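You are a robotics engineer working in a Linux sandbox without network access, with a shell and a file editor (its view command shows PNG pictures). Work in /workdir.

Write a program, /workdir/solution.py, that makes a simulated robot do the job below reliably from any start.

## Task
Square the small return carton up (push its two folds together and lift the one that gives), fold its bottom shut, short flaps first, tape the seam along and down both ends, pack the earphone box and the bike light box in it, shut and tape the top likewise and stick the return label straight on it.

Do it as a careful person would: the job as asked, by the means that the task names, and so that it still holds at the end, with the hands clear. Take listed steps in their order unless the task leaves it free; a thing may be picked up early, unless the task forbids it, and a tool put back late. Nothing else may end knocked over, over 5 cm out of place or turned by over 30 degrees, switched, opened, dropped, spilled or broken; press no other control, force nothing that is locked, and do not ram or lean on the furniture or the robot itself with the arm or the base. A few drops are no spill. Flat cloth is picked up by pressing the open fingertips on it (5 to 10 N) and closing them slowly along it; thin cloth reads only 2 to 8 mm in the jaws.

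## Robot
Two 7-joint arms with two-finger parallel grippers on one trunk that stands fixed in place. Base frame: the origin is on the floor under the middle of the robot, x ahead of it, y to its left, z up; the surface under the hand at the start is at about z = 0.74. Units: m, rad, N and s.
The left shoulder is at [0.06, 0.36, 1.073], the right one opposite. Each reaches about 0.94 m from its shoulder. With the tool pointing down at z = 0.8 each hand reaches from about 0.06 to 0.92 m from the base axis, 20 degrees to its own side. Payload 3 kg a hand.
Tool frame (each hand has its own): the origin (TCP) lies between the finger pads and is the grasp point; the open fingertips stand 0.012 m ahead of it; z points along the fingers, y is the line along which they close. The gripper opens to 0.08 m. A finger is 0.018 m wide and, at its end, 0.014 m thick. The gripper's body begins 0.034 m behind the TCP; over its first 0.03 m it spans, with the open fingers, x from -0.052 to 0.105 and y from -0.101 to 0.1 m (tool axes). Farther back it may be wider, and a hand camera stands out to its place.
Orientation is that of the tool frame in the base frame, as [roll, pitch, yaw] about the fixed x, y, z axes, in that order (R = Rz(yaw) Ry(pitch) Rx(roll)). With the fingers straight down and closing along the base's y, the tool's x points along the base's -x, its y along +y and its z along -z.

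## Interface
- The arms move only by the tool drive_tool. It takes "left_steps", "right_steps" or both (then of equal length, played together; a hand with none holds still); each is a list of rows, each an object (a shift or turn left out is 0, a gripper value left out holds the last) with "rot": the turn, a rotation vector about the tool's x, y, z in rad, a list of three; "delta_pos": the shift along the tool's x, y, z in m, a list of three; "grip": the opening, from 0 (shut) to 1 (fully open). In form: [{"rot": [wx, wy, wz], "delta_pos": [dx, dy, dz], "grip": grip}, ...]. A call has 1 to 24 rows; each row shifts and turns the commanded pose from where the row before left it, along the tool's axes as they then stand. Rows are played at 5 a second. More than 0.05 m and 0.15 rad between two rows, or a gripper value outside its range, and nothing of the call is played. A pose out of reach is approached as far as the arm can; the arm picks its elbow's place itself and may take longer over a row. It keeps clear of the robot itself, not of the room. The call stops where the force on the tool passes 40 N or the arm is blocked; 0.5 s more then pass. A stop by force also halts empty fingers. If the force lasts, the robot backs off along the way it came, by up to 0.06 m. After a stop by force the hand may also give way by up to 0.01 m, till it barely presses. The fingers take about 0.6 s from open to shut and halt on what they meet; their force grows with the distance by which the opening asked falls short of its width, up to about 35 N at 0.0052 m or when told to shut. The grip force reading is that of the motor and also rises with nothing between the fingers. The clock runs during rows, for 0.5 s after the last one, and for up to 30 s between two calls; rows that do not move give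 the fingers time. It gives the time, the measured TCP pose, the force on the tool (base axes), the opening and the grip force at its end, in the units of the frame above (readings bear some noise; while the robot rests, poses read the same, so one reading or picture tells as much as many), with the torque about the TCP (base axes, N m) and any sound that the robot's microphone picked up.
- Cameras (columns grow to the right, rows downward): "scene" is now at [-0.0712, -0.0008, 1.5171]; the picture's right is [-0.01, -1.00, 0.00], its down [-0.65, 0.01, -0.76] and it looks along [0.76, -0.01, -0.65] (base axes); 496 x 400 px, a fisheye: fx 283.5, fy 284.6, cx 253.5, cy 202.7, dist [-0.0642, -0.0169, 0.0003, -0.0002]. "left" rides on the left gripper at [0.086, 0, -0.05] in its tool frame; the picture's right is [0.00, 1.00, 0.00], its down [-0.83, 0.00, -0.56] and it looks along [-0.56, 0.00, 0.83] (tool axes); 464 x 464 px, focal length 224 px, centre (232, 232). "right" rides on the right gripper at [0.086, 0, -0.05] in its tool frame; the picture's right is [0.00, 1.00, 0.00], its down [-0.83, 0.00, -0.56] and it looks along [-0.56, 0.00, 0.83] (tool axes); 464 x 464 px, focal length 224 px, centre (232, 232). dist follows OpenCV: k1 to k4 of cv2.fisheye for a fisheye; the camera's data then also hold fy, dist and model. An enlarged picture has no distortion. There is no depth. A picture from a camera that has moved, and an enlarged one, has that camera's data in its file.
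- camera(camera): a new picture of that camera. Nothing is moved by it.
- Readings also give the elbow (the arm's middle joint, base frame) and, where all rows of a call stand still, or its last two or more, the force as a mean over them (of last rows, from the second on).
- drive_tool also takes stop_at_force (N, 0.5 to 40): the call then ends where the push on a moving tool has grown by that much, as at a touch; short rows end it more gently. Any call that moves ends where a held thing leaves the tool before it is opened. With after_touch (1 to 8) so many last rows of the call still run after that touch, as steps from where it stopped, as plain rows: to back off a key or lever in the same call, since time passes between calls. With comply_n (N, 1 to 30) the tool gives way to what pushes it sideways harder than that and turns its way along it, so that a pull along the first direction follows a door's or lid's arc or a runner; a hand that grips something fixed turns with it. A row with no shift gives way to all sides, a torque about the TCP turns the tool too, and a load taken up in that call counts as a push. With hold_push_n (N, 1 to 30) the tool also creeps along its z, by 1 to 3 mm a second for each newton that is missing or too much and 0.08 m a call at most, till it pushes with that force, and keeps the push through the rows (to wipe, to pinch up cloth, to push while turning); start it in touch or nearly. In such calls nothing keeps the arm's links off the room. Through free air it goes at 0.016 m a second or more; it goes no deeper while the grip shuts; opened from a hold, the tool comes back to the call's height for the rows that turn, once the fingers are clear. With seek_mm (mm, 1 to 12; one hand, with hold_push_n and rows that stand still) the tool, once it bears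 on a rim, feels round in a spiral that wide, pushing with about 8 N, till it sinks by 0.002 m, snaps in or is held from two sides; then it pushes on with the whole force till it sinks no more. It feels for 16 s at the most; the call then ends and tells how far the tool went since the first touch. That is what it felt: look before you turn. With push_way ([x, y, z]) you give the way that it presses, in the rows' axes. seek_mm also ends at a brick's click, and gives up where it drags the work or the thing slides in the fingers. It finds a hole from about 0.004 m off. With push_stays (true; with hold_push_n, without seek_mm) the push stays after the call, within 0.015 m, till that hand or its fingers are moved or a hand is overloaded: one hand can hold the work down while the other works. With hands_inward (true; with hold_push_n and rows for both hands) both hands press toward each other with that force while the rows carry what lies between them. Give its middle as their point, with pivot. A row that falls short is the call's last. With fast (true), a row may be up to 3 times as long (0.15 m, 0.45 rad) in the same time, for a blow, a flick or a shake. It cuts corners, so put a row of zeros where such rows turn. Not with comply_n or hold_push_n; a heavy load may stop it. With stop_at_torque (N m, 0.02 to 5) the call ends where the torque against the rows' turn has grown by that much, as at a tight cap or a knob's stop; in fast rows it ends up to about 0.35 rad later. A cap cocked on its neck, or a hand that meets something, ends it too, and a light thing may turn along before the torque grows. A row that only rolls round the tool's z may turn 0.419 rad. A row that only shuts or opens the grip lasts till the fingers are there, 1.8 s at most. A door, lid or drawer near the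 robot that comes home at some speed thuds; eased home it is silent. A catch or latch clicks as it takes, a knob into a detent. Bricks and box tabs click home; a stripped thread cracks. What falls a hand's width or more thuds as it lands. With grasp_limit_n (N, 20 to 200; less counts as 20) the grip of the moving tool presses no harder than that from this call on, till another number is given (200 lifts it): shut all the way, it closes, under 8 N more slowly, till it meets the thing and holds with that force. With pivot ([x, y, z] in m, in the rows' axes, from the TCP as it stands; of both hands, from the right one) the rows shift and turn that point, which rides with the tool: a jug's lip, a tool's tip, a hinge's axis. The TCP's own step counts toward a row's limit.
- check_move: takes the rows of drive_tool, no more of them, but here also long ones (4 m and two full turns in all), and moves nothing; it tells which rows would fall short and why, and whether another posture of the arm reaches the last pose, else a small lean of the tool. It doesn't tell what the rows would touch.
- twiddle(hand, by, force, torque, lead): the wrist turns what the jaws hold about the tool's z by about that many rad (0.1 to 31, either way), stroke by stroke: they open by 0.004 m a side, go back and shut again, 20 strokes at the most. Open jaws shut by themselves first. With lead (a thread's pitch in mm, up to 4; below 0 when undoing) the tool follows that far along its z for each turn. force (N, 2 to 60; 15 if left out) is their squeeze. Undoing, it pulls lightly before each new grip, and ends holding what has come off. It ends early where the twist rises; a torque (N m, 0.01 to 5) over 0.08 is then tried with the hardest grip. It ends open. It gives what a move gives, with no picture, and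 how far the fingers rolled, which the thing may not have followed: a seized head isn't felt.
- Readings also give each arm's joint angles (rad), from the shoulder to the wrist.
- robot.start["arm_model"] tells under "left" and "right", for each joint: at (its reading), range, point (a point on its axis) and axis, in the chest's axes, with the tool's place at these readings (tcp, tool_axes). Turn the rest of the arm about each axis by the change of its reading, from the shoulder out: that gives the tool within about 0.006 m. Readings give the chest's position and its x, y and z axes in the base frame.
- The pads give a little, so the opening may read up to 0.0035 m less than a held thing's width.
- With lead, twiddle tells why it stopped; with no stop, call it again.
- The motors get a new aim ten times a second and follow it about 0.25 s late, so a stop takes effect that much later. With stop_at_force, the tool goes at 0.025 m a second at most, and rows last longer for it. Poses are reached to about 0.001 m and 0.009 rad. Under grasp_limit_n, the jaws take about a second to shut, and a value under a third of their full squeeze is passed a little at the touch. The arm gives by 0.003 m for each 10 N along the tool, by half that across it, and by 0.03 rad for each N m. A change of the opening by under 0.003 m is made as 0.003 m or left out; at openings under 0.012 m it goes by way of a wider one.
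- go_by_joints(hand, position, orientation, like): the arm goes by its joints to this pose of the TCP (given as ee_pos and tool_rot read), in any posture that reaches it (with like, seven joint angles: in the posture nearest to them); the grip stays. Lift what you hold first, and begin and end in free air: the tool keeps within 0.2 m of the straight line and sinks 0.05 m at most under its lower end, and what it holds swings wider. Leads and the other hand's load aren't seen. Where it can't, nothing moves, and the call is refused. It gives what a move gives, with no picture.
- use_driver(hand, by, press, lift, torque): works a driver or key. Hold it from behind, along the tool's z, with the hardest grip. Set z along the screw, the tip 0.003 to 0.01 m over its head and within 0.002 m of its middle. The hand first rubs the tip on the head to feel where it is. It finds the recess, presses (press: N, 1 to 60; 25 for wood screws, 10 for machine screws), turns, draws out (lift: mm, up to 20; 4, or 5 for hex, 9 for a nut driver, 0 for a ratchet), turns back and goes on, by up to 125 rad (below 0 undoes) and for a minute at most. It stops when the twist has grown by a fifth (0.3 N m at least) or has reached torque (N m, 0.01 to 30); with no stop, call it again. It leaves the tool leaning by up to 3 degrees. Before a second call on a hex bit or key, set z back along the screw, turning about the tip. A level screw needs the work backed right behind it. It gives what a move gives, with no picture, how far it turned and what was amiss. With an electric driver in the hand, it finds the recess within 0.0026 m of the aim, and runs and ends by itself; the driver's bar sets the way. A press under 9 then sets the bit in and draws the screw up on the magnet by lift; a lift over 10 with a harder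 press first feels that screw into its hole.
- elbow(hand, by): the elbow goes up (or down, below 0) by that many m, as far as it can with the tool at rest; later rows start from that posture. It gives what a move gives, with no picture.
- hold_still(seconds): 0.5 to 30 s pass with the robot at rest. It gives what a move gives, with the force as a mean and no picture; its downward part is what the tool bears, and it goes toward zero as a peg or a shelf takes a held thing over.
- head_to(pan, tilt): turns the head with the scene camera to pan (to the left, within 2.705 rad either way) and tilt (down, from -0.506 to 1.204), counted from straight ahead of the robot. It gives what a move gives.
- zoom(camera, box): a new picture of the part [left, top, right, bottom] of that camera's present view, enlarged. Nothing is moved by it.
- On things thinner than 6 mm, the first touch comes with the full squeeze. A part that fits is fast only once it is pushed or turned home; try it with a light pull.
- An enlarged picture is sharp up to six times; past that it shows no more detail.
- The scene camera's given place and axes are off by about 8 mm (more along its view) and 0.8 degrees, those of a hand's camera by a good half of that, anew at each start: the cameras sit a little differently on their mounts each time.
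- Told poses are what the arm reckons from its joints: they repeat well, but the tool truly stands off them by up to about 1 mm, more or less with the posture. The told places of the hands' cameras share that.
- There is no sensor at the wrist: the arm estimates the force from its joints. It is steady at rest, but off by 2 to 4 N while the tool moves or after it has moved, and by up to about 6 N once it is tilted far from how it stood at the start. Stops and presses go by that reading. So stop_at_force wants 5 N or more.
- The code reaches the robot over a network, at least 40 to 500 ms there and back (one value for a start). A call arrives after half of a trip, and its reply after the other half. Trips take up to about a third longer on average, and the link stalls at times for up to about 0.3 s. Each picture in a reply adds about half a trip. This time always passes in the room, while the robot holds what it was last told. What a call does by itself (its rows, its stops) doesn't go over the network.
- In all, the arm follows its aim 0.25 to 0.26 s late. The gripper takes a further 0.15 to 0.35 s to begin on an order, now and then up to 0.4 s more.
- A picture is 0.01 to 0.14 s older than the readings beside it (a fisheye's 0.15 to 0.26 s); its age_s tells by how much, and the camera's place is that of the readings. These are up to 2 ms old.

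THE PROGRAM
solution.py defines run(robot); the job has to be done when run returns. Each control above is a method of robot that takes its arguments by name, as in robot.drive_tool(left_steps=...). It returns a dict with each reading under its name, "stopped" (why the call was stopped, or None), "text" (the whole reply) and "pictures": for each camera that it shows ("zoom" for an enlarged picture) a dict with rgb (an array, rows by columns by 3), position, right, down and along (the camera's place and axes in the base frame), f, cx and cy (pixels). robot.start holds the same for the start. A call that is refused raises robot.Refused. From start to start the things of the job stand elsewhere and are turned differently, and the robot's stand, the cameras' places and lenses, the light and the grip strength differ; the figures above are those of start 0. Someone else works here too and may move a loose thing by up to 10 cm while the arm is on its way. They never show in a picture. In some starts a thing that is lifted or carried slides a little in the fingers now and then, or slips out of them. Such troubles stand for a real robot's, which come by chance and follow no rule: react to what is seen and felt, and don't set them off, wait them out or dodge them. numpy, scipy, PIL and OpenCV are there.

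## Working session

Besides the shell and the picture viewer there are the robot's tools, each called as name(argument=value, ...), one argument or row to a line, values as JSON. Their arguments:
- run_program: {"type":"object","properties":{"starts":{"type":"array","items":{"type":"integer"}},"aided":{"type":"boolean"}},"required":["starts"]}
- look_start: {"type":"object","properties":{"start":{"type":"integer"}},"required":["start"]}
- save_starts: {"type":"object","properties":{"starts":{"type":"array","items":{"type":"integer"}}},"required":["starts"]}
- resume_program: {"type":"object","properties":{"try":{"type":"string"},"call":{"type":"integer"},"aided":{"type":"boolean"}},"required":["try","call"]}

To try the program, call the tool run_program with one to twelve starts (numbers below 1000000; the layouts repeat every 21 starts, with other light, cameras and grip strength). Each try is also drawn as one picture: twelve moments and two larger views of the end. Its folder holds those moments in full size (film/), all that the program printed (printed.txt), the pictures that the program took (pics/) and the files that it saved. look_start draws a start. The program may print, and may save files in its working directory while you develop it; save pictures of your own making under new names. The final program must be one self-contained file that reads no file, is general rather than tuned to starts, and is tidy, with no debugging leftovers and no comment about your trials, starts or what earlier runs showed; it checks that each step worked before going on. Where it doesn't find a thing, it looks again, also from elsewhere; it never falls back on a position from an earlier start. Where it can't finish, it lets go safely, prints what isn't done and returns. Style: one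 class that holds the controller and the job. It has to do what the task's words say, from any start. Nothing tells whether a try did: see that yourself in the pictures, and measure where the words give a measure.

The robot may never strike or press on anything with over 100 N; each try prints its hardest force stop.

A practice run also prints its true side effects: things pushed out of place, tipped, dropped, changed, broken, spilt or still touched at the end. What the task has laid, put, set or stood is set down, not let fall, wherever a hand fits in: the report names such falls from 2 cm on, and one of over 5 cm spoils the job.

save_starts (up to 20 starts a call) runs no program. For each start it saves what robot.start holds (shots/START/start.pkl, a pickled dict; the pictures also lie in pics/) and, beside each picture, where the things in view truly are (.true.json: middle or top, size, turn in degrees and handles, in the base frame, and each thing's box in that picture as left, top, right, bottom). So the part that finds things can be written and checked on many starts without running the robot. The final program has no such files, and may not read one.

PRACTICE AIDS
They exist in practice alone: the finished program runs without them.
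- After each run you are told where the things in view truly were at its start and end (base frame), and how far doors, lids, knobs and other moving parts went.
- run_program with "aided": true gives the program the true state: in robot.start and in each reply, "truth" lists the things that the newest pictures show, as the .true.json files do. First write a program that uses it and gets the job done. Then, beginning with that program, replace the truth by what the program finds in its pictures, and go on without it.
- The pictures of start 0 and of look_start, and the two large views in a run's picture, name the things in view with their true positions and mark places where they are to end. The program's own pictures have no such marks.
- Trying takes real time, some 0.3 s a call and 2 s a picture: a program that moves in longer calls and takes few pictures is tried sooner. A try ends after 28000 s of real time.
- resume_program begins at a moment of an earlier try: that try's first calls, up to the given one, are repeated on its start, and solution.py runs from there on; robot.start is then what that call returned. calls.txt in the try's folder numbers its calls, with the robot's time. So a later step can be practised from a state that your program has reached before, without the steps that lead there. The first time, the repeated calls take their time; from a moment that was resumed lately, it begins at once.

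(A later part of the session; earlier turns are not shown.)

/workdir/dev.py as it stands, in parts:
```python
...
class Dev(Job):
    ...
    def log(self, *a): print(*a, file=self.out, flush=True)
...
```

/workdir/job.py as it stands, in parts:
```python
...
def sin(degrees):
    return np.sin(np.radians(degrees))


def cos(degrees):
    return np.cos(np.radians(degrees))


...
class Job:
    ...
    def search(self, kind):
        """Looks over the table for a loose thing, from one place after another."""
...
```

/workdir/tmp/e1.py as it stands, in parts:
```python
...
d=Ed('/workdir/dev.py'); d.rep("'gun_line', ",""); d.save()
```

```bash
cd /workdir && sed -n '/push_folds/,$p' runs/075_start13/log.txt | grep -v "> park\|> view_c\|> search" | sed -E 's/ +/ /g; s/\[ /[/g; s/ \]/]/g' | cut -c1-220; echo; grep -h -B4 "trued" runs/07[45]_start*/log.txt runs/06[58]_start*/log.txt | grep "found\|trued" | sed -E 's/ +/ /g; s/\[ /[/g; s/ \]/]/g; s/\[\(.*//' | cut -c1-130 | paste - - | sed -E 's/\[[0-9]+ #[0-9]+\]//g; s/found carton://' | head -50
```

```text
 > push_folds_together #66
[105 #69] squeezed: l e[0.7 7.8 1.2] F[1. 20. 4.] w56.1 r e[2.2 -9.2 -0.7] F[-1. -18. 3.] w55.0
[116 #73] pinned: l e[0.3 -2.8 1.1] F[0. 3. -0.] w56.1 r e[0.5 0.3 7.] F[-3. -2. 12.] w55.0
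 !! 76 stopped in row 14 (right hand): the force on the tool passed its limit at 40 N (the readings are from after the stop); the commanded pose is now the measured one
 !! MISHAP stopped in row 14 (right hand): the force on the tool passed its limit at 40 N (the readings are from after the stop); the commanded pose is now the measured one ['push_folds_together', 'go', 'move']
[137 #83] match 0.93 -8.8 ('lying', (0, 0, 0, 0)):
[137 #83] found carton: (0.654 0.111 0.1) | lw=80.4 | back wall [0.655, 0.097, 0.893] -0.0
 > lift_tube #83
[147 #88] pinched: l e[0.3 0.3 0.] F[1. -0. 0.] w80.1 r e[-0.2 -0.5 -0.2] F[-1. 1. -1.] w3.3
[169 #99] match 0.98 10.0 ('bottom up', (0, 0, 0, 0)):
[169 #99] found carton: (0.632 0.004 -17.6) | lw=79.6 | d[0.1 -0.6] -0.4
 > fold_short_flaps #99
[178 #102] trued: l e[0.5 -0. 0.1] F[-0. -0. 1.] w2.9 r e[-0.1 -0. -0.1] F[-1. 0. 0.] w3.3
 !! 107 stopped in row 4 (right hand): the force on the tool passed its limit at 41 N (the readings are from after the stop); the commanded pose is now the measured one
 !! MISHAP stopped in row 4 (right hand): the force on the tool passed its limit at 41 N (the readings are from after the stop); the commanded pose is now the measured one ['fold_short_flaps', 'both', 'move']
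[204 #117] match 0.69 7.2 ('bottom up', (0, 0, 0, 0)):
[204 #117] found carton: (0.620 0.023 -8.7) | bb=-11.1 fb=-6.4 lb=31.3 lw=82.7 rb=33.2 | d[1.3 0.1] -0.5
 > fold_short_flaps #117
 !! 119 left hand out of reach, approached as far as the arm can: row 3 (row 3: the arm would meet the other arm; short by 0.009 m and 0.0 rad)
 !! MISHAP the left hand cannot reach its aim ['fold_short_flaps', 'both', 'move']
 !! 121 left hand out of reach, approached as far as the arm can: row 2 (row 2: the arm would meet the other arm; short by 0.017 m and 0.0 rad)
 !! refused go_by_joints it found no way there; nothing moved
[232 #129] match 0.67 7.4 ('bottom up', (0, 0, 0, 0)):
[232 #129] found carton: (0.620 0.023 -8.6) | bb=-11.1 fb=-6.4 lb=31.3 lw=82.7 rb=33.2 | d[1. 0.2] -0.5
 > fold_short_flaps #129
[241 #132] trued: l e[0.3 0. 1.3] F[-2. -0. -1.] w0.0 r e[0.3 -0. 1.5] F[-2. 1. 2.] w0.0
[260 #138] short flaps held: l e[5.7 -1.6 16.1] F[2. 3. 26.] w80.1 r e[-2.2 0.5 20.8] F[-9. -2. 30.] w80.1
 !! MISHAP a short flap has jammed ['fold_short_flaps']
[277 #150] match 0.70 4.4 ('bottom up', (0, 0, 0, 0)):
[277 #150] found carton: (0.618 0.028 -8.7) | bb=-11.1 fb=-6.4 lb=43.2 lw=85.6 rb=45.1 | d[0.5 -0.4] -0.5

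  (0.630 0.069 -12.0) | lw=85.2 | d[-1.4 -1.5] -0.6	 trued: l e[-0.2 -0.2 -0.1] F[0. 1. -0.] w3.4 r e[-0.4 0. 0.8] F[-1. 1. -2.] w3.1
  (0.640 0.004 -17.3) | lw=85.7 | d[0.7 -0.9] -0.2	 trued: l e[-0.2 0.3 0.] F[0. -1. 3.] w2.9 r e[0.4 -0.2 0.3] F[0. 0. 0.] w3.3
  (0.641 0.001 -17.5) | lw=86 | d[-0.7 -2.2] -0.6	 trued: l e[-0.1 -0.4 -0.3] F[-0. 2. 2.] w3.1 r e[-0.1 -0.3 0.3] F[0. 2. 0.] w3.1
  (0.639 0.002 -17.4) | lw=85.6 | d[-0.8 -1.4] -0.2	 trued: l e[0.2 -0.2 0.] F[-0. 1. -1.] w3.2 r e[-0.4 -0.1 0.2] F[1. 1. -1.] w3.2
  (0.632 0.067 -12.6) | lw=86.7 | d[-1.4 -1.4] -0.8	 trued: l e[-0.3 -0.4 -0.1] F[1. -0. 2.] w3.4 r e[0. 0.2 0.2] F[-1. -1. -0.] w3.4
  (0.632 0.004 -17.6) | lw=79.6 | d[0.1 -0.6] -0.4	 trued: l e[0.5 -0. 0.1] F[-0. -0. 1.] w2.9 r e[-0.1 -0. -0.1] F[-1. 0. 0.] w3.3
  (0.620 0.023 -8.6) | bb=-11.1 fb=-6.4 lb=31.3 lw=82.7 rb=33.2 | d[1. 0.2] -0.5	 trued: l e[0.3 0. 1.3] F[-2. -0. -1.] w0.0 r e[0.3 -0. 1.5] F[-2. 1. 2.] w0.0
  (0.640 0.001 -17.3) | lw=86.7 | d[-0.8 -2.] -0.2	 trued: l e[-0. 0.3 -0.5] F[0. 1. 1.] w3.1 r e[-0.3 0.1 -0.5] F[1. 0. 0.] w3.1
  (0.627 0.090 -10.9) | lw=86.4 | d[-0.7 -0.7] -0.0	 trued: l e[0.3 0.2 0.] F[-0. -0. 0.] w3.4 r e[0.1 -0.3 -0.1] F[2. -3. -0.] w3.4
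  (0.637 0.067 -12.5) | lw=86.9 | d[-1.3 -1.7] -0.8	 trued: l e[0.4 0.2 0.3] F[0. -0. 1.] w3.1 r e[0.2 -0.1 0.2] F[-1. 0. -2.] w3.4
  (0.647 -0.001 -18.0) | lw=86.9 | d[-1.4 -1.4] -0.1	 trued: l e[0.7 -0. 0.2] F[1. 1. 3.] w2.8 r e[-0. 0.7 0.3] F[-0. 1. 1.] w3.4
  (0.645 0.002 -17.6) | bb=90 bt=-28.2 fb=90 ft=-27.9 lb=89.7 lw=88.1 rb=89.7 | d[-0.5 -2.5] 0.1 	 trued: l e[0.2 0.1 -0.2] F[0. 0. 2.] w2.8 r e[0.1 0.9 -1.1] F[-1. -0. 0.] w3.4
  (0.645 0.003 -17.6) | lw=87.2 | d[0.3 -0.6] -0.4	 trued: l e[-0.3 -0.2 0.2] F[-1. 2. 2.] w2.9 r e[0. 0.8 0.4] F[-0. 1. 0.] w3.3
  (0.639 0.006 -17.3) | bb=90 bt=-28.6 fb=90.2 ft=-28 lb=89.9 lw=89.4 rb=89.9 | d[0.6 -1.] -0.2 	 trued: l e[-0. -0.6 -0.2] F[-2. -1. 0.] w2.9 r e[0.7 0.4 -0.1] F[-1. -0. 1.] w3.3
  (0.647 -0.002 -17.7) | lw=86.8 | d[-1.1 -0.7] -0.4	 trued: l e[0.4 0.3 -0.4] F[1. 1. 0.] w3.2 r e[0.1 0.3 0.7] F[0. 2. 1.] w3.2
  (0.643 0.003 -17.5) | bb=90 bt=-29.3 fb=90 ft=-29 lb=89.7 lw=87.5 rb=89.7 | d[-0.5 -0.9] -0.5 	 trued: l e[0.6 0.8 -0.4] F[0. 0. -1.] w3.0 r e[-0.3 -0.4 -0.2] F[0. -1. 1.] w3.5
  (0.646 -0.000 -17.7) | lw=87.1 | d[-0.1 -1.9] -0.4	 trued: l e[1. -0.1 0.1] F[1. -1. -1.] w3.4 r e[0.1 0.1 0.4] F[2. -0. -1.] w3.4
  (0.639 0.004 -19.3) | bb=90.1 bt=-29.2 fb=90 ft=-27.8 lb=89.7 lw=87.5 rb=89.8 | d[0.6 -2.6] -0.1 	 trued: l e[-0.2 0.3 -0.] F[-0. 1. 1.] w3.1 r e[0.4 -0.4 0.2] F[-0. -2. -0.] w3.4
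  (0.647 -0.001 -17.6) | lw=86.9 | d[-0.6 -1.1] -0.5	 trued: l e[0.4 0.1 -0.1] F[-1. -1. 0.] w3.3 r e[0.2 -0.1 0.1] F[-2. 1. 0.] w3.3
  (0.643 0.002 -17.3) | bb=90 bt=-28.4 fb=90.2 ft=-29 lb=89.9 lw=87.4 rb=89.9 | d[-0.1 -1.4] -0.2 	 trued: l e[0.5 0.6 -0.3] F[-1. 0. 2.] w2.7 r e[0.1 0.9 -0.3] F[0. -1. 1.] w3.3
  (0.645 0.000 -17.4) | lw=87 | d[-1.1 -1.7] -0.1	 trued: l e[0.5 0.2 0.3] F[-1. -0. 1.] w3.1 r e[0.3 0.5 0.3] F[-1. 0. -0.] w3.1
  (0.644 0.004 -17.6) | bb=90 bt=-28.2 fb=90.1 ft=-28.8 lb=89.8 lw=88.1 rb=89.8 | d[-0.5 -2.2] -0.4 	 trued: l e[1.1 0.1 0.8] F[-1. 1. 0.] w2.7 r e[-0.5 1.4 -1.] F[0. -0. -1.] w3.1
  (0.633 0.090 -10.9) | lw=86.7 | d[-0.8 -0.3] -0.7	 trued: l e[0.4 -0. -0.] F[1. -0. -1.] w3.4 r e[0.4 0.5 0.5] F[1. -2. 1.] w3.4
  (0.635 0.096 -7.5) | lw=88.1 | d[-0.2 -0.5] -0.6	 trued: l e[0.3 -0.3 -0.2] F[-0. 1. -0.] w3.4 r e[0.1 0.1 0.4] F[2. -3. 1.] w3.4
  (0.636 0.100 -5.7) | lw=89.3 | d[-0.7 -0.2] -0.0	 trued: l e[-0.1 -0.4 -0.3] F[1. -0. -1.] w3.4 r e[-0.5 0.5 -0.6] F[2. -4. -1.] w3.4
  (0.640 0.044 -14.2) | lw=87.1 | d[0. -1.6] -0.3	 trued: l e[0.3 0.4 -0.2] F[0. -0. -1.] w3.4 r e[-0.5 0.5 0.1] F[-0. 2. 1.] w3.4
  (0.636 0.046 -13.9) | bb=90.1 bt=-28.4 fb=90.2 ft=-29.1 lb=89.9 lw=87.7 rb=89.9 | d[0.4 -1.8] -0.5 	 trued: l e[0.1 0.7 -0.3] F[0. 0. 0.] w2.8 r e[-0.7 -0.1 -1.3] F[1. 2. 1.] w3.4
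  (0.645 0.001 -17.3) | lw=87.2 | d[0. -1.6] -0.8	 trued: l e[0.6 0.3 -0.4] F[0. -2. 1.] w3.4 r e[0.4 0.6 0.2] F[0. 1. 2.] w3.4
  (0.642 0.003 -17.2) | bb=90 bt=-28.8 fb=90 ft=-28.4 lb=89.7 lw=87.5 rb=89.7 | d[0.4 -0.9] -0.3 	 trued: l e[0.4 0.7 -0.2] F[1. -2. -1.] w3.0 r e[0. -0.1 0.1] F[-1. -1. 0.] w3.4
  (0.646 -0.003 -17.7) | lw=87 | d[-0.2 -0.1] -0.4	 trued: l e[0.3 0.3 0.] F[-1. 1. -0.] w3.4 r e[0.5 0.1 0.2] F[1. -3. 2.] w3.4
  (0.643 0.003 -17.5) | bb=90 bt=-28.6 fb=90.2 ft=-29.3 lb=89.9 lw=88.2 rb=89.9 | d[0.2 -0.8] -0.0 	 trued: l e[-0.1 0.2 -0.4] F[-0. -1. 0.] w2.8 r e[0.2 0.7 0.1] F[-2. -1. 1.] w3.4
  (0.631 0.067 -13.0) | lw=86.7 | d[-1.6 -1.4] -0.4	 trued: l e[0.2 -0.1 0.] F[1. -0. 1.] w3.4 r e[-0. 0. 0.3] F[-3. -1. 2.] w3.1
  (0.633 0.068 -12.3) | bb=90.1 bt=-28.4 fb=90.2 ft=-28.9 lb=89.9 lw=87.4 rb=89.9 | d[-1.1 -1.5] -0.4 	 trued: l e[-0.3 0.3 0.1] F[2. 2. 1.] w2.8 r e[-0.6 -0.6 0.3] F[-2. -1. 0.] w3.4
  (0.639 0.010 -16.6) | lw=86.7 | d[-0.5 -1.4] -0.2	 trued: l e[0.5 0.5 0.] F[1. -0. 2.] w3.5 r e[-0.1 -0.1 0.3] F[1. -0. -0.] w3.5
  (0.641 0.013 -16.5) | bb=90.1 bt=-28.5 fb=90 ft=-28.1 lb=89.8 lw=88.2 rb=89.8 | d[-0.5 -1.7] -0.3 	 trued: l e[0.4 0.4 -0.4] F[1. 1. 1.] w2.9 r e[0.6 -0.6 -0.4] F[-1. -1. -1.] w3.5
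  (0.635 0.037 -15.0) | lw=86.9 | d[-0.8 -2.2] -0.2	 trued: l e[0.1 0.6 -0.2] F[-1. -1. -0.] w3.2 r e[-0.1 -0.1 0.1] F[-0. -2. -0.] w3.2
  (0.639 0.041 -14.5) | bb=90.1 bt=-28.1 fb=90.2 ft=-28.9 lb=89.9 lw=88.8 rb=89.9 | d[-0.6 -2.7] -0.5 	 trued: l e[-0.1 -0.1 -0.3] F[-1. 0. 1.] w2.8 r e[0.3 -1.5 -0.9] F[-0. -2. 1.] w3.2
  (0.633 0.035 -14.7) | lw=87.1 | d[1.5 -1.1] -0.3	 trued: l e[0.1 0.2 0.4] F[1. -0. -1.] w3.0 r e[0.2 -0.6 -0.1] F[1. 2. 1.] w3.3
  (0.630 0.037 -15.0) | bb=90 bt=-29.1 fb=90 ft=-27.7 lb=89.7 lw=88.2 rb=89.7 | d[1.5 -1.7] -0.7 	 trued: l e[0.3 0.4 -0.3] F[1. 1. -2.] w3.0 r e[0.1 -0.6 -0.8] F[-1. -1. 0.] w3.3
  (0.636 0.030 -15.5) | lw=86.8 | d[0.3 -0.2] -0.2	 trued: l e[0.3 0.1 0.5] F[0. -0. 1.] w2.7 r e[-0.4 -0.3 0.1] F[-1. 2. 2.] w3.1
  (0.636 0.031 -15.6) | bb=90.1 bt=-28.6 fb=90.1 ft=-28.8 lb=89.8 lw=89.5 rb=89.8 | d[0.6 -0.7] -0.1 	 trued: l e[0. -0. -0.3] F[-0. -1. -1.] w2.7 r e[-0. -0.9 -1.1] F[-2. 0. 1.] w3.1
  (0.641 -0.001 -17.6) | lw=86.6 | d[-0.8 -0.4] -0.5	 trued: l e[0.6 0. -0.3] F[1. 0. -0.] w3.5 r e[0.1 -0.1 0.1] F[-1. 1. 1.] w3.2
  (0.643 0.002 -17.6) | bb=90 bt=-28.3 fb=90.2 ft=-29.5 lb=89.9 lw=87.5 rb=89.9 | d[-0.2 -0.8] -0.4 	 trued: l e[-0.1 -0. -0.3] F[1. -1. 0.] w3.0 r e[0.3 -0.3 -0.1] F[-1. 1. 0.] w3.2
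  (0.639 0.003 -18.2) | lw=86.6 | d[-2.3 -1.9] 0.1	 trued: l e[-0. 0.3 -0.3] F[2. 1. 1.] w3.3 r e[0.3 -0.4 0.1] F[0. 2. -0.] w3.3
  (0.646 0.005 -17.7) | bb=90.1 bt=-28.6 fb=90 ft=-28.4 lb=89.8 lw=87.5 rb=89.8 | d[-1.4 -2.7] -0.4 	 trued: l e[0.6 0.1 0.1] F[1. 1. 2.] w3.0 r e[1.1 -0.4 0.1] F[-3. 1. -0.] w3.3
  (0.626 0.090 -10.7) | lw=86.5 | d[-0.7 -0.9] -0.3	 trued: l e[-0.2 -0.2 -0.2] F[-0. 1. 0.] w3.4 r e[0. -0.2 0.4] F[1. -3. -1.] w3.4
  (0.628 0.092 -12.2) | bb=90 bt=-28.1 fb=90 ft=-27.9 lb=89.7 lw=87.8 rb=89.7 | d[-0.5 -1.4] -0.4 	 trued: l e[-0.1 -0.1 -0.5] F[1. -0. -0.] w3.1 r e[0.2 -0.5 -0.1] F[1. -2. -1.] w3.1
  (0.635 0.038 -14.9) | lw=87 | d[-0.2 -2.6] -0.1	 trued: l e[-0.3 -0.5 -0.6] F[1. -1. 1.] w3.3 r e[0.2 -0.5 -0.4] F[0. 2. 0.] w3.3
  (0.636 0.041 -14.9) | bb=90 bt=-28.6 fb=90.2 ft=-28.3 lb=89.9 lw=87.5 rb=89.9 | d[0.8 -2.8] -0.1 	 trued: l e[0.4 0.5 -0.2] F[-0. 0. 1.] w3.0 r e[-0. -1.2 -1.6] F[0. -1. -1.] w3.3
  (0.639 -0.000 -17.3) | lw=86.9 | d[-0.9 -1.8] -0.3	 trued: l e[0.2 0.4 -0.4] F[-0. 1. 0.] w3.2 r e[0.2 0. -0.2] F[1. 0. 1.] w3.2
```

```bash
cd /workdir && for d in runs/07[45]_start* runs/06[5678]_start*; do echo -n "$(basename $d) "; grep -A6 "overbent" $d/log.txt | grep "overbent\|match\|found" | sed -E 's/ +/ /g; s/\[ /[/g; s/ \]/]/g; s/\[[0-9]+ #[0-9]+\]//g; s/found carton://; s/\| back.*//; s/\(.lying.*//' | tr '\n' ' '; echo; done | cut -c1-200; grep -A24 "^### 76 " runs/075_start13/text.txt | grep "right"
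```

```text
074_start1  overbent: r e[0.5 -0.1 4.2] F[-2. -6. 7.] w54.9  match 0.97 2.9    (0.655 0.108 0.5) | lw=92.6  
074_start13  overbent: r e[0.3 -0.3 4.] F[-1. -1. 6.] w55.0  match 0.91 2.5    (0.656 0.108 0.4) | lw=92.6  
074_start3  overbent: r e[0.8 0.1 4.1] F[0. -2. 7.] w54.6  match 0.93 2.4    (0.651 0.109 0.6) | lw=92.6  
074_start9  overbent: r e[0.6 0.5 3.5] F[-0. -4. 7.] w54.7  match 0.98 2.4    (0.652 0.110 0.7) | lw=92.6  
075_start1  overbent: r e[0.2 0.1 4.3] F[-0. -5. 6.] w55.2  match 0.97 3.0    (0.655 0.108 0.5) | lw=92.6  
075_start13 
075_start3  overbent: r e[0.7 -0.1 4.2] F[1. -3. 7.] w54.6  match 0.92 2.5    (0.652 0.110 0.6) | lw=92.6  
075_start4  overbent: r e[0.2 -0.1 3.5] F[3. -3. 5.] w54.9  match 0.90 2.9    (0.659 0.108 0.6) | lw=92.6  
065_start1  overbent: r e[-0.2 -0.1 3.4] F[-2. -4. 4.] w54.9  match 0.97    (0.658 0.108 0.7) | lw=92.6  
065_start10  overbent: r e[1.2 0.1 2.9] F[-0. -2. 7.] w54.9  match 0.86    (0.655 0.109 0.0) | lw=92.6  
065_start13  overbent: r e[0.1 0.5 3.2] F[-2. -1. 5.] w55.0  match 0.90    (0.656 0.108 0.4) | lw=92.6  
065_start16  overbent: r e[0.5 -0.2 3.1] F[-1. -2. 9.] w55.0  match 0.95    (0.658 0.105 0.4) | lw=92.6  
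065_start19  overbent: r e[0.4 1. 3.4] F[0. -3. 4.] w54.9  match 0.85    (0.658 0.109 0.4) | lw=92.6  
065_start2  overbent: r e[1. 0.5 3.] F[-1. -2. 5.] w54.9  match 0.89    (0.659 0.108 0.4) | lw=92.6  
065_start3  overbent: r e[-0.5 0.3 3.] F[0. -2. 7.] w55.0  match 0.93    (0.655 0.110 0.7) | lw=92.6  
065_start4  overbent: r e[0.4 0.4 2.7] F[-0. -3. 6.] w54.6  match 0.90    (0.656 0.109 0.2) | lw=92.6  
065_start5  overbent: r e[1.3 1.3 3.3] F[2. -0. 5.] w54.9  match 0.97    (0.660 0.109 0.3) | lw=92.6  
065_start6  overbent: r e[0.1 -0.3 3.2] F[-0. -4. 6.] w54.7  match 0.78    (0.655 0.107 0.5) | lw=92.6  
065_start7  overbent: r e[0.3 -0.4 1.2] F[0. 0. 0.] w55.5  match 0.39 ('flat', (0, 0, 0, 0)):  match 0.38 ('flat', (0, 0, 0, 0)):  match 0.40 ('flat', (0, 0, 0, 0)):  match 0.49 ('flat', (0, 0, 0, 0))
065_start8  overbent: r e[0.2 0.7 3.1] F[-2. -2. 5.] w54.9  match 0.91    (0.653 0.108 0.2) | lw=92.6  
066_start1 
067_start4  overbent: r e[0. 0.4 3.6] F[1. -4. 7.] w55.1  match 0.93 2.9    (0.658 0.110 0.5) | lw=92.7   match 0.96 3.2 ('bottom up', (0, 0, 0, 0)):   (0.627 0.089 -10.9) | lw=86.7 | d[-0.7 -0.1] -0.
067_start5  overbent: r e[0.7 -1.3 4.2] F[0. -1. 9.] w54.9  match 0.96 2.8    (0.655 0.106 0.3) | lw=92.7   match 0.99 3.3 ('bottom up', (0, 0, 0, 0)):   (0.635 0.042 -14.7) | lw=86.5 | d[-0.2 -1.2] -
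067_start7  overbent: r e[0.9 -0.5 4.3] F[1. -2. 9.] w55.5  match 0.81 2.4    (0.655 0.108 0.7) | lw=92.6   match 0.97 2.9 ('bottom up', (0, 0, 0, 0)):   (0.634 0.037 -14.7) | lw=86.9 | d[-0.1 -2.3] -
068_start1  overbent: r e[0. 0.3 4.4] F[-0. -5. 6.] w54.9  match 0.96 3.1    (0.656 0.108 0.6) | lw=92.6  
068_start11  overbent: r e[1.1 -0.2 4.1] F[-0. -3. 7.] w54.4  match 0.89 2.0    (0.654 0.108 0.6) | lw=92.6  
068_start12  overbent: r e[0.1 1. 4.3] F[-2. -3. 6.] w54.4  match 0.81 2.1    (0.663 0.110 0.5) | lw=92.6  
068_start14  overbent: r e[0.2 0.2 3.8] F[-4. -1. 10.] w54.8  match 0.93 2.6    (0.654 0.108 0.4) | lw=92.6  
068_start15  overbent: r e[0.7 0.5 4.2] F[-0. -1. 4.] w55.0  match 0.94 2.5    (0.659 0.109 0.3) | lw=92.6  
068_start16  overbent: r e[0.7 -0.1 4.1] F[-0. -2. 10.] w55.0  match 0.93 2.7    (0.655 0.105 0.4) | lw=92.6  
068_start17  overbent: r e[0.2 0.8 4.2] F[-1. -1. 6.] w54.8  match 0.84 2.5    (0.655 0.111 0.4) | lw=92.6  
068_start4  overbent: r e[0.9 0.5 3.6] F[2. -5. 7.] w54.6  match 0.90 2.7    (0.658 0.109 0.2) | lw=92.6  
068_start7  overbent: r e[-0.1 0. 4.2] F[-1. -1. 8.] w55.5  match 0.85 2.5    (0.655 0.108 0.5) | lw=92.6  
068_start9  overbent: r e[1.4 -0.3 3.7] F[0. -3. 7.] w54.7  match 0.99 2.5    (0.654 0.109 0.4) | lw=92.6  
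### 76 drive_tool {'right_steps': 14} 
right_ee_pos: [0.6564, 0.0936, 0.8644]
right_tool_rot: [3.141, 0.002, -1.574]
right_ft_force: [-2.0, -0.1, 0.0]
right_mean force: [-5.08, -5.9, 21.73]
right_torque: [-0.03, -0.19, 0.13]
right_grip_width: 0.055
right_finger_force: 0.1
right_joint angles: [0.614, 0.871, 0.051, 1.283, -0.045, 0.988, -0.895]
right_elbow: [0.2991, -0.187, 1.2131]
right joints allow a turn about the tool's z of: [3.316, -2.967]
```

```bash
cd /workdir && f() { grep -v "> park\|> view_c\|> search\|match " | sed -E "s/ +/ /g; s/\[ /[/g; s/ \]/]/g; s/\{'name.*'centre'/centre/; s/'size'[^]]*\],//; s/ l e.* r e/ r e/; s/\| bb.*\| d/d/" | cut -c1-170; }; sed -n '/DROP 0/,$p' runs/075_start1/log.txt | grep -v found | f | head -24; echo; sed -n '/DROP 5/,$p' runs/075_start3/log.txt | f | head -48; echo;  sed -n '/DROP 4/,$p' runs/075_start4/log.txt | f | grep -v "False: ([^)]*)$" | head -24
```

```text
DROP 0 True
[785 #385] see tape gun 0.57 0.96 flat: (0.708 -0.105 -33.8)
 LANDED 385 1 flat 0.708 0.047 -34 None
[787 #387] see tape gun 0.56 0.96 flat: (0.708 -0.105 -33.8)
 > slide_carton #387
[794 #390] between the hands: r e[1.2 -1.9 -0.3] F[-1. -8. -0.] w80.0
[817 #402] see tape gun 0.58 0.95 flat: (0.708 -0.105 -33.6)
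 > drag_gun #402
[830 #406] gun pressed: r e[0.6 0.5 6.6] F[-4. -3. 13.] w54.9
[832 #407] gun drawn: r e[0.5 0. 6.9] F[-3. -3. 11.] w55.2
[852 #417] see tape gun 0.55 0.88 flat: (0.797 -0.142 -22.2)
 > drag_gun #417
[864 #421] gun pressed: r e[0.8 0.1 7.3] F[-3. -4. 13.] w54.9
[867 #422] gun drawn: r e[1.4 0.9 6.9] F[-3. 2. 12.] w55.2
[885 #432] see tape gun 0.56 0.95 flat: (0.798 -0.143 -21.8)
 > drag_gun #432
[897 #436] gun pressed: r e[1. 0.5 7.3] F[-5. -4. 11.] w54.9
[900 #437] gun drawn: r e[2.1 1. 7.3] F[-1. -1. 11.] w54.9
[919 #447] see tape gun 0.57 0.88 flat: (0.798 -0.143 -21.6)
 > drag_gun #447
[931 #451] gun pressed: r e[0.9 0.8 7.3] F[-4. -4. 11.] w54.9
[934 #452] gun drawn: r e[1.7 1.2 7.1] F[-1. -2. 13.] w54.9
[953 #462] see tape gun 0.56 0.90 flat: (0.799 -0.144 -21.3)
 > drag_gun #462

DROP 5 True
 !! 484 heard: thud, thud
[966 #495] found carton: (0.640 0.043 -1.5) d[-0.2 -1.7] -0.8
[972 #499] see tape gun 0.45 0.56 flat: (0.892 -0.022 -146.9)
 LANDED 499 1 flat 0.892 0.211 -147 None
[974 #501] see tape gun 0.44 0.56 flat: (0.892 -0.022 -147.0)
 > slide_carton #501
[983 #504] between the hands: r e[-0.1 -2.7 -0.2] F[-0. -5. 1.] w80.0
[1001 #512] found carton: (0.650 0.196 -17.1) d[-0.9 -1.5] -0.9
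[1007 #516] see tape gun 0.43 0.56 flat: (0.890 -0.022 -147.3)
 > drag_gun #516
[1019 #520] gun pressed: r e[0.1 0.5 9.] F[-3. -2. 14.] w55.0
[1023 #521] gun drawn: r e[1.7 2.2 6.3] F[2. 5. 11.] w55.0
[1038 #528] found carton: (0.650 0.196 -17.2) d[-0.8 -1.6] -0.9
[1042 #532] see tape gun 0.63 0.88 flat: (0.787 -0.165 -137.6)
 > drag_gun #532
[1050 #535] gun pressed: r e[0.5 -0.2 6.] F[-4. 1. 14.] w55.0
[1059 #537] gun drawn: r e[0.4 0.9 6.2] F[-1. 2. 9.] w55.0
[1072 #544] found carton: (0.651 0.196 -17.2) d[-0.9 -1.8] -0.9
[1076 #548] see tape gun 0.57 0.98 flat: (0.753 -0.184 -43.9)
 > drag_gun #548
[1085 #551] gun pressed: r e[0.6 0.3 6.2] F[-3. 0. 12.] w55.0
[1088 #552] gun drawn: r e[1.4 1.7 6.1] F[1. 1. 8.] w55.0
[1099 #559] found carton: (0.651 0.196 -17.0) d[-1.1 -1.4] -1.1
[1103 #563] see tape gun 0.62 0.93 flat: (0.733 -0.200 -1.0)
 > drag_gun #563
[1114 #567] gun pressed: r e[0.8 0.5 6.2] F[-4. -2. 14.] w55.0
[1117 #568] gun drawn: r e[1.5 1.6 6.2] F[-1. 4. 12.] w55.0
[1131 #575] found carton: (0.650 0.196 -17.3) d[-0.8 -1.7] -0.8
[1137 #579] see tape gun 0.61 0.99 flat: (0.719 -0.233 0.8)
 > slide_carton #579
[1144 #582] between the hands: r e[1.2 -2.1 -0.8] F[-1. -6. -1.] w80.0
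[1162 #591] found carton: (0.594 0.016 -17.7) d[0.5 -1.4] -0.3
 > slide_carton #591
[1169 #594] between the hands: r e[-0.1 -2.8 -0.4] F[-2. -5. -1.] w80.0
[1183 #602] found carton: (0.595 0.017 -17.7) d[0.5 -1.7] -0.4
 > slide_carton #602
[1190 #605] between the hands: r e[0.6 -2.8 0.] F[-1. -4. 0.] w80.0
[1203 #612] found carton: (0.596 0.016 -17.6) d[0.3 -1.5] -0.5
 > slide_carton #612
[1209 #615] between the hands: r e[0.6 -3.1 0.] F[-1. -3. -1.] w80.0
[1221 #622] found carton: (0.596 0.015 -17.8) d[0.1 -1.1] -0.2
 > slide_carton #622
[1227 #625] between the hands: r e[0.9 -3.8 -0.1] F[-0. -3. 0.] w80.0
[1241 #633] found carton: (0.597 0.015 -17.5) d[0.3 -1.3] -0.6
 > slide_carton #633
[1248 #636] between the hands: r e[0.4 -3.9 0.8] F[-1. -2. 0.] w80.0
[1262 #644] found carton: (0.596 0.015 -17.7) d[0.4 -1.5] -0.4

DROP 4 True
 !! 317 heard: thud
[592 #328] found carton: (0.592 0.101 -8.3) d[-0.4 -0.5] -0.4
[614 #345] see tape gun 0.29 0.28 False: (0.738 -0.127 -3.6) d[26. 244.] -1.4 tilt 90 z 0.789
[620 #349] see tape gun 0.28 0.10 False: (0.738 -0.127 -3.6) d[26. 244.] -1.4 tilt 90 z 0.789
 !! MISHAP the tape gun is not to be seen ['search']
 LANDED 351 0 flat 0.738 0.001 -4 centre: [0.764, 0.117, 0.789],  'yaw': -95.0, 'tilt': 90, 'foot_top_z': [0.676, 0.903], 'handles': [[0.772, 0.21, 0.772]], 'call': 349}
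[639 #364] see tape gun 0.29 0.27 False: (0.738 -0.127 -3.6) d[26. 244.] -1.4 tilt 90 z 0.789
[644 #368] see tape gun 0.27 0.15 False: (0.738 -0.127 -3.6) d[26. 244.] -1.4 tilt 90 z 0.789
 !! MISHAP the tape gun is not to be seen ['search']
 > slide_carton #369
[655 #372] between the hands: r e[0.4 -2.7 0.2] F[-0. -8. 1.] w80.1
[672 #380] found carton: (0.611 0.224 -10.9) d[-0.4 -0.3] -0.1
[676 #384] see tape gun 0.14 0.22 rim: (0.739 0.125 -94.4)
 > topple_gun #384
[698 #393] found carton: (0.583 0.229 -11.7) d[-0.2 -0.2] -0.4
[702 #397] see tape gun 0.02 0.07 rim: (0.720 0.216 -85.7)
 > topple_gun #397
 !! 399 right hand out of reach, approached as far as the arm can: row 14 (row 14: the arm is stretched; short by 0.007 m and 0.0 rad)
 !! MISHAP the right hand cannot reach its aim ['topple_gun', 'go', 'move']
[727 #409] found carton: (0.591 0.253 -1.9) d[-0.5 -0.3] -0.9
[746 #424] see tape gun 0.29 0.18 False: (0.720 0.216 -85.7) d[32.7 12.4] 8.7 tilt 90 z 0.817
[750 #426] see tape gun 0.33 0.23 False: (0.720 0.216 -85.7) d[32.7 12.4] 8.7 tilt 90 z 0.817
[756 #430] see tape gun 0.36 0.24 False: (0.720 0.216 -85.7) d[32.7 12.4] 8.7 tilt 90 z 0.817
```

```bash
cd /workdir && python3 - <<'EOF'
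import re,glob,numpy as np
for f in sorted(glob.glob('runs/07[45]_start*/log.txt')+glob.glob('runs/06[58]_start*/log.txt')):
    last=None; pend=False; step=''
    for l in open(f):
        if l.startswith('====='): step=l.split()[1]
        m=re.search(r'found carton: \((\S+) (\S+) (\S+)\)',l)
        if m:
            c=np.array(m.groups(),float)
            if pend:
                a=np.radians(c[2]); d=c-last; print(f[5:-8],step,last,'->',c,'along %.3f across %.3f'%(d[0]*np.cos(a)+d[1]*np.sin(a),-d[0]*np.sin(a)+d[1]*np.cos(a)))
            last=c; pend=False
        if '> slide_carton' in l: pend=True
EOF
for c in 594 595 596; do grep -A24 "^### $c " runs/075_start3/text.txt | grep "###\|ee_pos\|ft_force"; done
```

```text
068_start14 tape1 [  0.614   0.038 -13.9  ] -> [  0.615   0.043 -15.1  ] along -0.000 across 0.005
068_start14 tape2 [  0.612   0.042 -18.9  ] -> [  0.612   0.044 -15.2  ] along -0.001 across 0.002
068_start14 tape2 [  0.612   0.044 -15.2  ] -> [  0.612   0.044 -15.1  ] along 0.000 across 0.000
068_start14 label [  0.613   0.043 -14.9  ] -> [  0.614   0.044 -14.8  ] along 0.001 across 0.001
068_start4 tape2 [  0.622   0.1   -17.9  ] -> [  0.62    0.095 -11.2  ] along -0.001 across -0.005
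074_start13  [ 6.28e-01  1.50e-02 -1.53e+01] -> [0.637 0.068 2.7  ] along 0.011 across 0.053
074_start9  [ 6.33e-01  1.30e-02 -1.59e+01] -> [  0.657   0.095 -16.   ] along 0.000 across 0.085
074_start9  [  0.656   0.095 -15.8  ] -> [ 6.31e-01  5.00e-03 -1.80e+01] along 0.004 across -0.093
075_start1  [  0.627   0.063 -11.1  ] -> [  0.66    0.224 -12.6  ] along -0.003 across 0.164
075_start1  [  0.659   0.224 -12.1  ] -> [  0.626   0.07  -12.4  ] along 0.001 across -0.157
075_start1  [ 0.632  0.085 -5.1  ] -> [  0.648   0.222 -12.5  ] along -0.014 across 0.137
075_start1  [  0.648   0.222 -12.6  ] -> [  0.614   0.072 -12.3  ] along -0.001 across -0.154
075_start1  [ 0.621  0.093 -3.5  ] -> [  0.63    0.199 -12.4  ] along -0.014 across 0.105
075_start3  [ 6.28e-01  1.00e-03 -1.55e+01] -> [  0.678   0.175 -17.6  ] along -0.005 across 0.181
075_start3  [  0.678   0.174 -17.4  ] -> [ 6.26e-01  6.00e-03 -1.74e+01] along 0.001 across -0.176
075_start3  [ 6.27e-01  9.00e-03 -1.75e+01] -> [  0.662   0.124 -17.6  ] along -0.001 across 0.120
075_start3  [  0.663   0.124 -17.4  ] -> [ 6.26e-01  5.00e-03 -1.73e+01] along 0.000 across -0.125
075_start3  [  0.719   0.178 -21.5  ] -> [ 6.51e-01 -2.00e-03 -1.73e+01] along -0.011 across -0.192
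075_start3  [ 0.64   0.043 -1.5  ] -> [  0.65    0.196 -17.1  ] along -0.035 across 0.149
075_start3  [  0.65    0.196 -17.3  ] -> [ 5.94e-01  1.60e-02 -1.77e+01] along 0.001 across -0.189
075_start3  [ 5.94e-01  1.60e-02 -1.77e+01] -> [ 5.95e-01  1.70e-02 -1.77e+01] along 0.001 across 0.001
075_start3  [ 5.95e-01  1.70e-02 -1.77e+01] -> [ 5.96e-01  1.60e-02 -1.76e+01] along 0.001 across -0.001
075_start3  [ 5.96e-01  1.60e-02 -1.76e+01] -> [ 5.96e-01  1.50e-02 -1.78e+01] along 0.000 across -0.001
075_start3  [ 5.96e-01  1.50e-02 -1.78e+01] -> [ 5.97e-01  1.50e-02 -1.75e+01] along 0.001 across 0.000
075_start3  [ 5.97e-01  1.50e-02 -1.75e+01] -> [ 5.96e-01  1.50e-02 -1.77e+01] along -0.001 across -0.000
075_start3  [ 5.96e-01  1.50e-02 -1.77e+01] -> [ 5.97e-01  1.50e-02 -1.75e+01] along 0.001 across 0.000
075_start4  [ 0.623  0.094 -9.6  ] -> [  0.643   0.216 -10.7  ] along -0.003 across 0.124
075_start4  [  0.643   0.216 -10.7  ] -> [  0.62    0.091 -10.8  ] along 0.001 across -0.127
075_start4  [ 0.625  0.11  -3.   ] -> [  0.632   0.219 -10.6  ] along -0.013 across 0.108
075_start4  [  0.632   0.219 -10.6  ] -> [  0.609   0.093 -10.8  ] along 0.001 across -0.128
075_start4  [ 0.592  0.101 -8.3  ] -> [  0.611   0.224 -10.9  ] along -0.005 across 0.124
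### 594 drive_tool {'left_steps': 6, 'right_steps': 6} 
left_ee_pos: [0.6217, 0.101, 0.9015]
left_ft_force: [3.2, 7.2, 0.9]
right_ee_pos: [0.5672, -0.0691, 0.8996]
right_ft_force: [-3.9, -4.2, -0.7]
### 595 drive_tool {'left_steps': 11, 'right_steps': 11} 
### 595 drive_tool {'left_steps': 11, 'right_steps': 11} 
left_ee_pos: [0.6682, 0.0855, 0.9016]
left_ft_force: [1.3, 6.3, 0.9]
right_ee_pos: [0.6131, -0.0847, 0.8997]
right_ft_force: [-4.2, -2.7, -1.3]
### 596 drive_tool {'left_steps': 4, 'right_steps': 4} 
### 596 drive_tool {'left_steps': 4, 'right_steps': 4} 
left_ee_pos: [0.6722, 0.0999, 0.9012]
left_ft_force: [0.5, 0.5, 0.5]
right_ee_pos: [0.6082, -0.1, 0.9001]
right_ft_force: [-1.4, 2.8, 0.5]
### 597 drive_tool {'left_steps': 4, 'right_steps': 4} 
```

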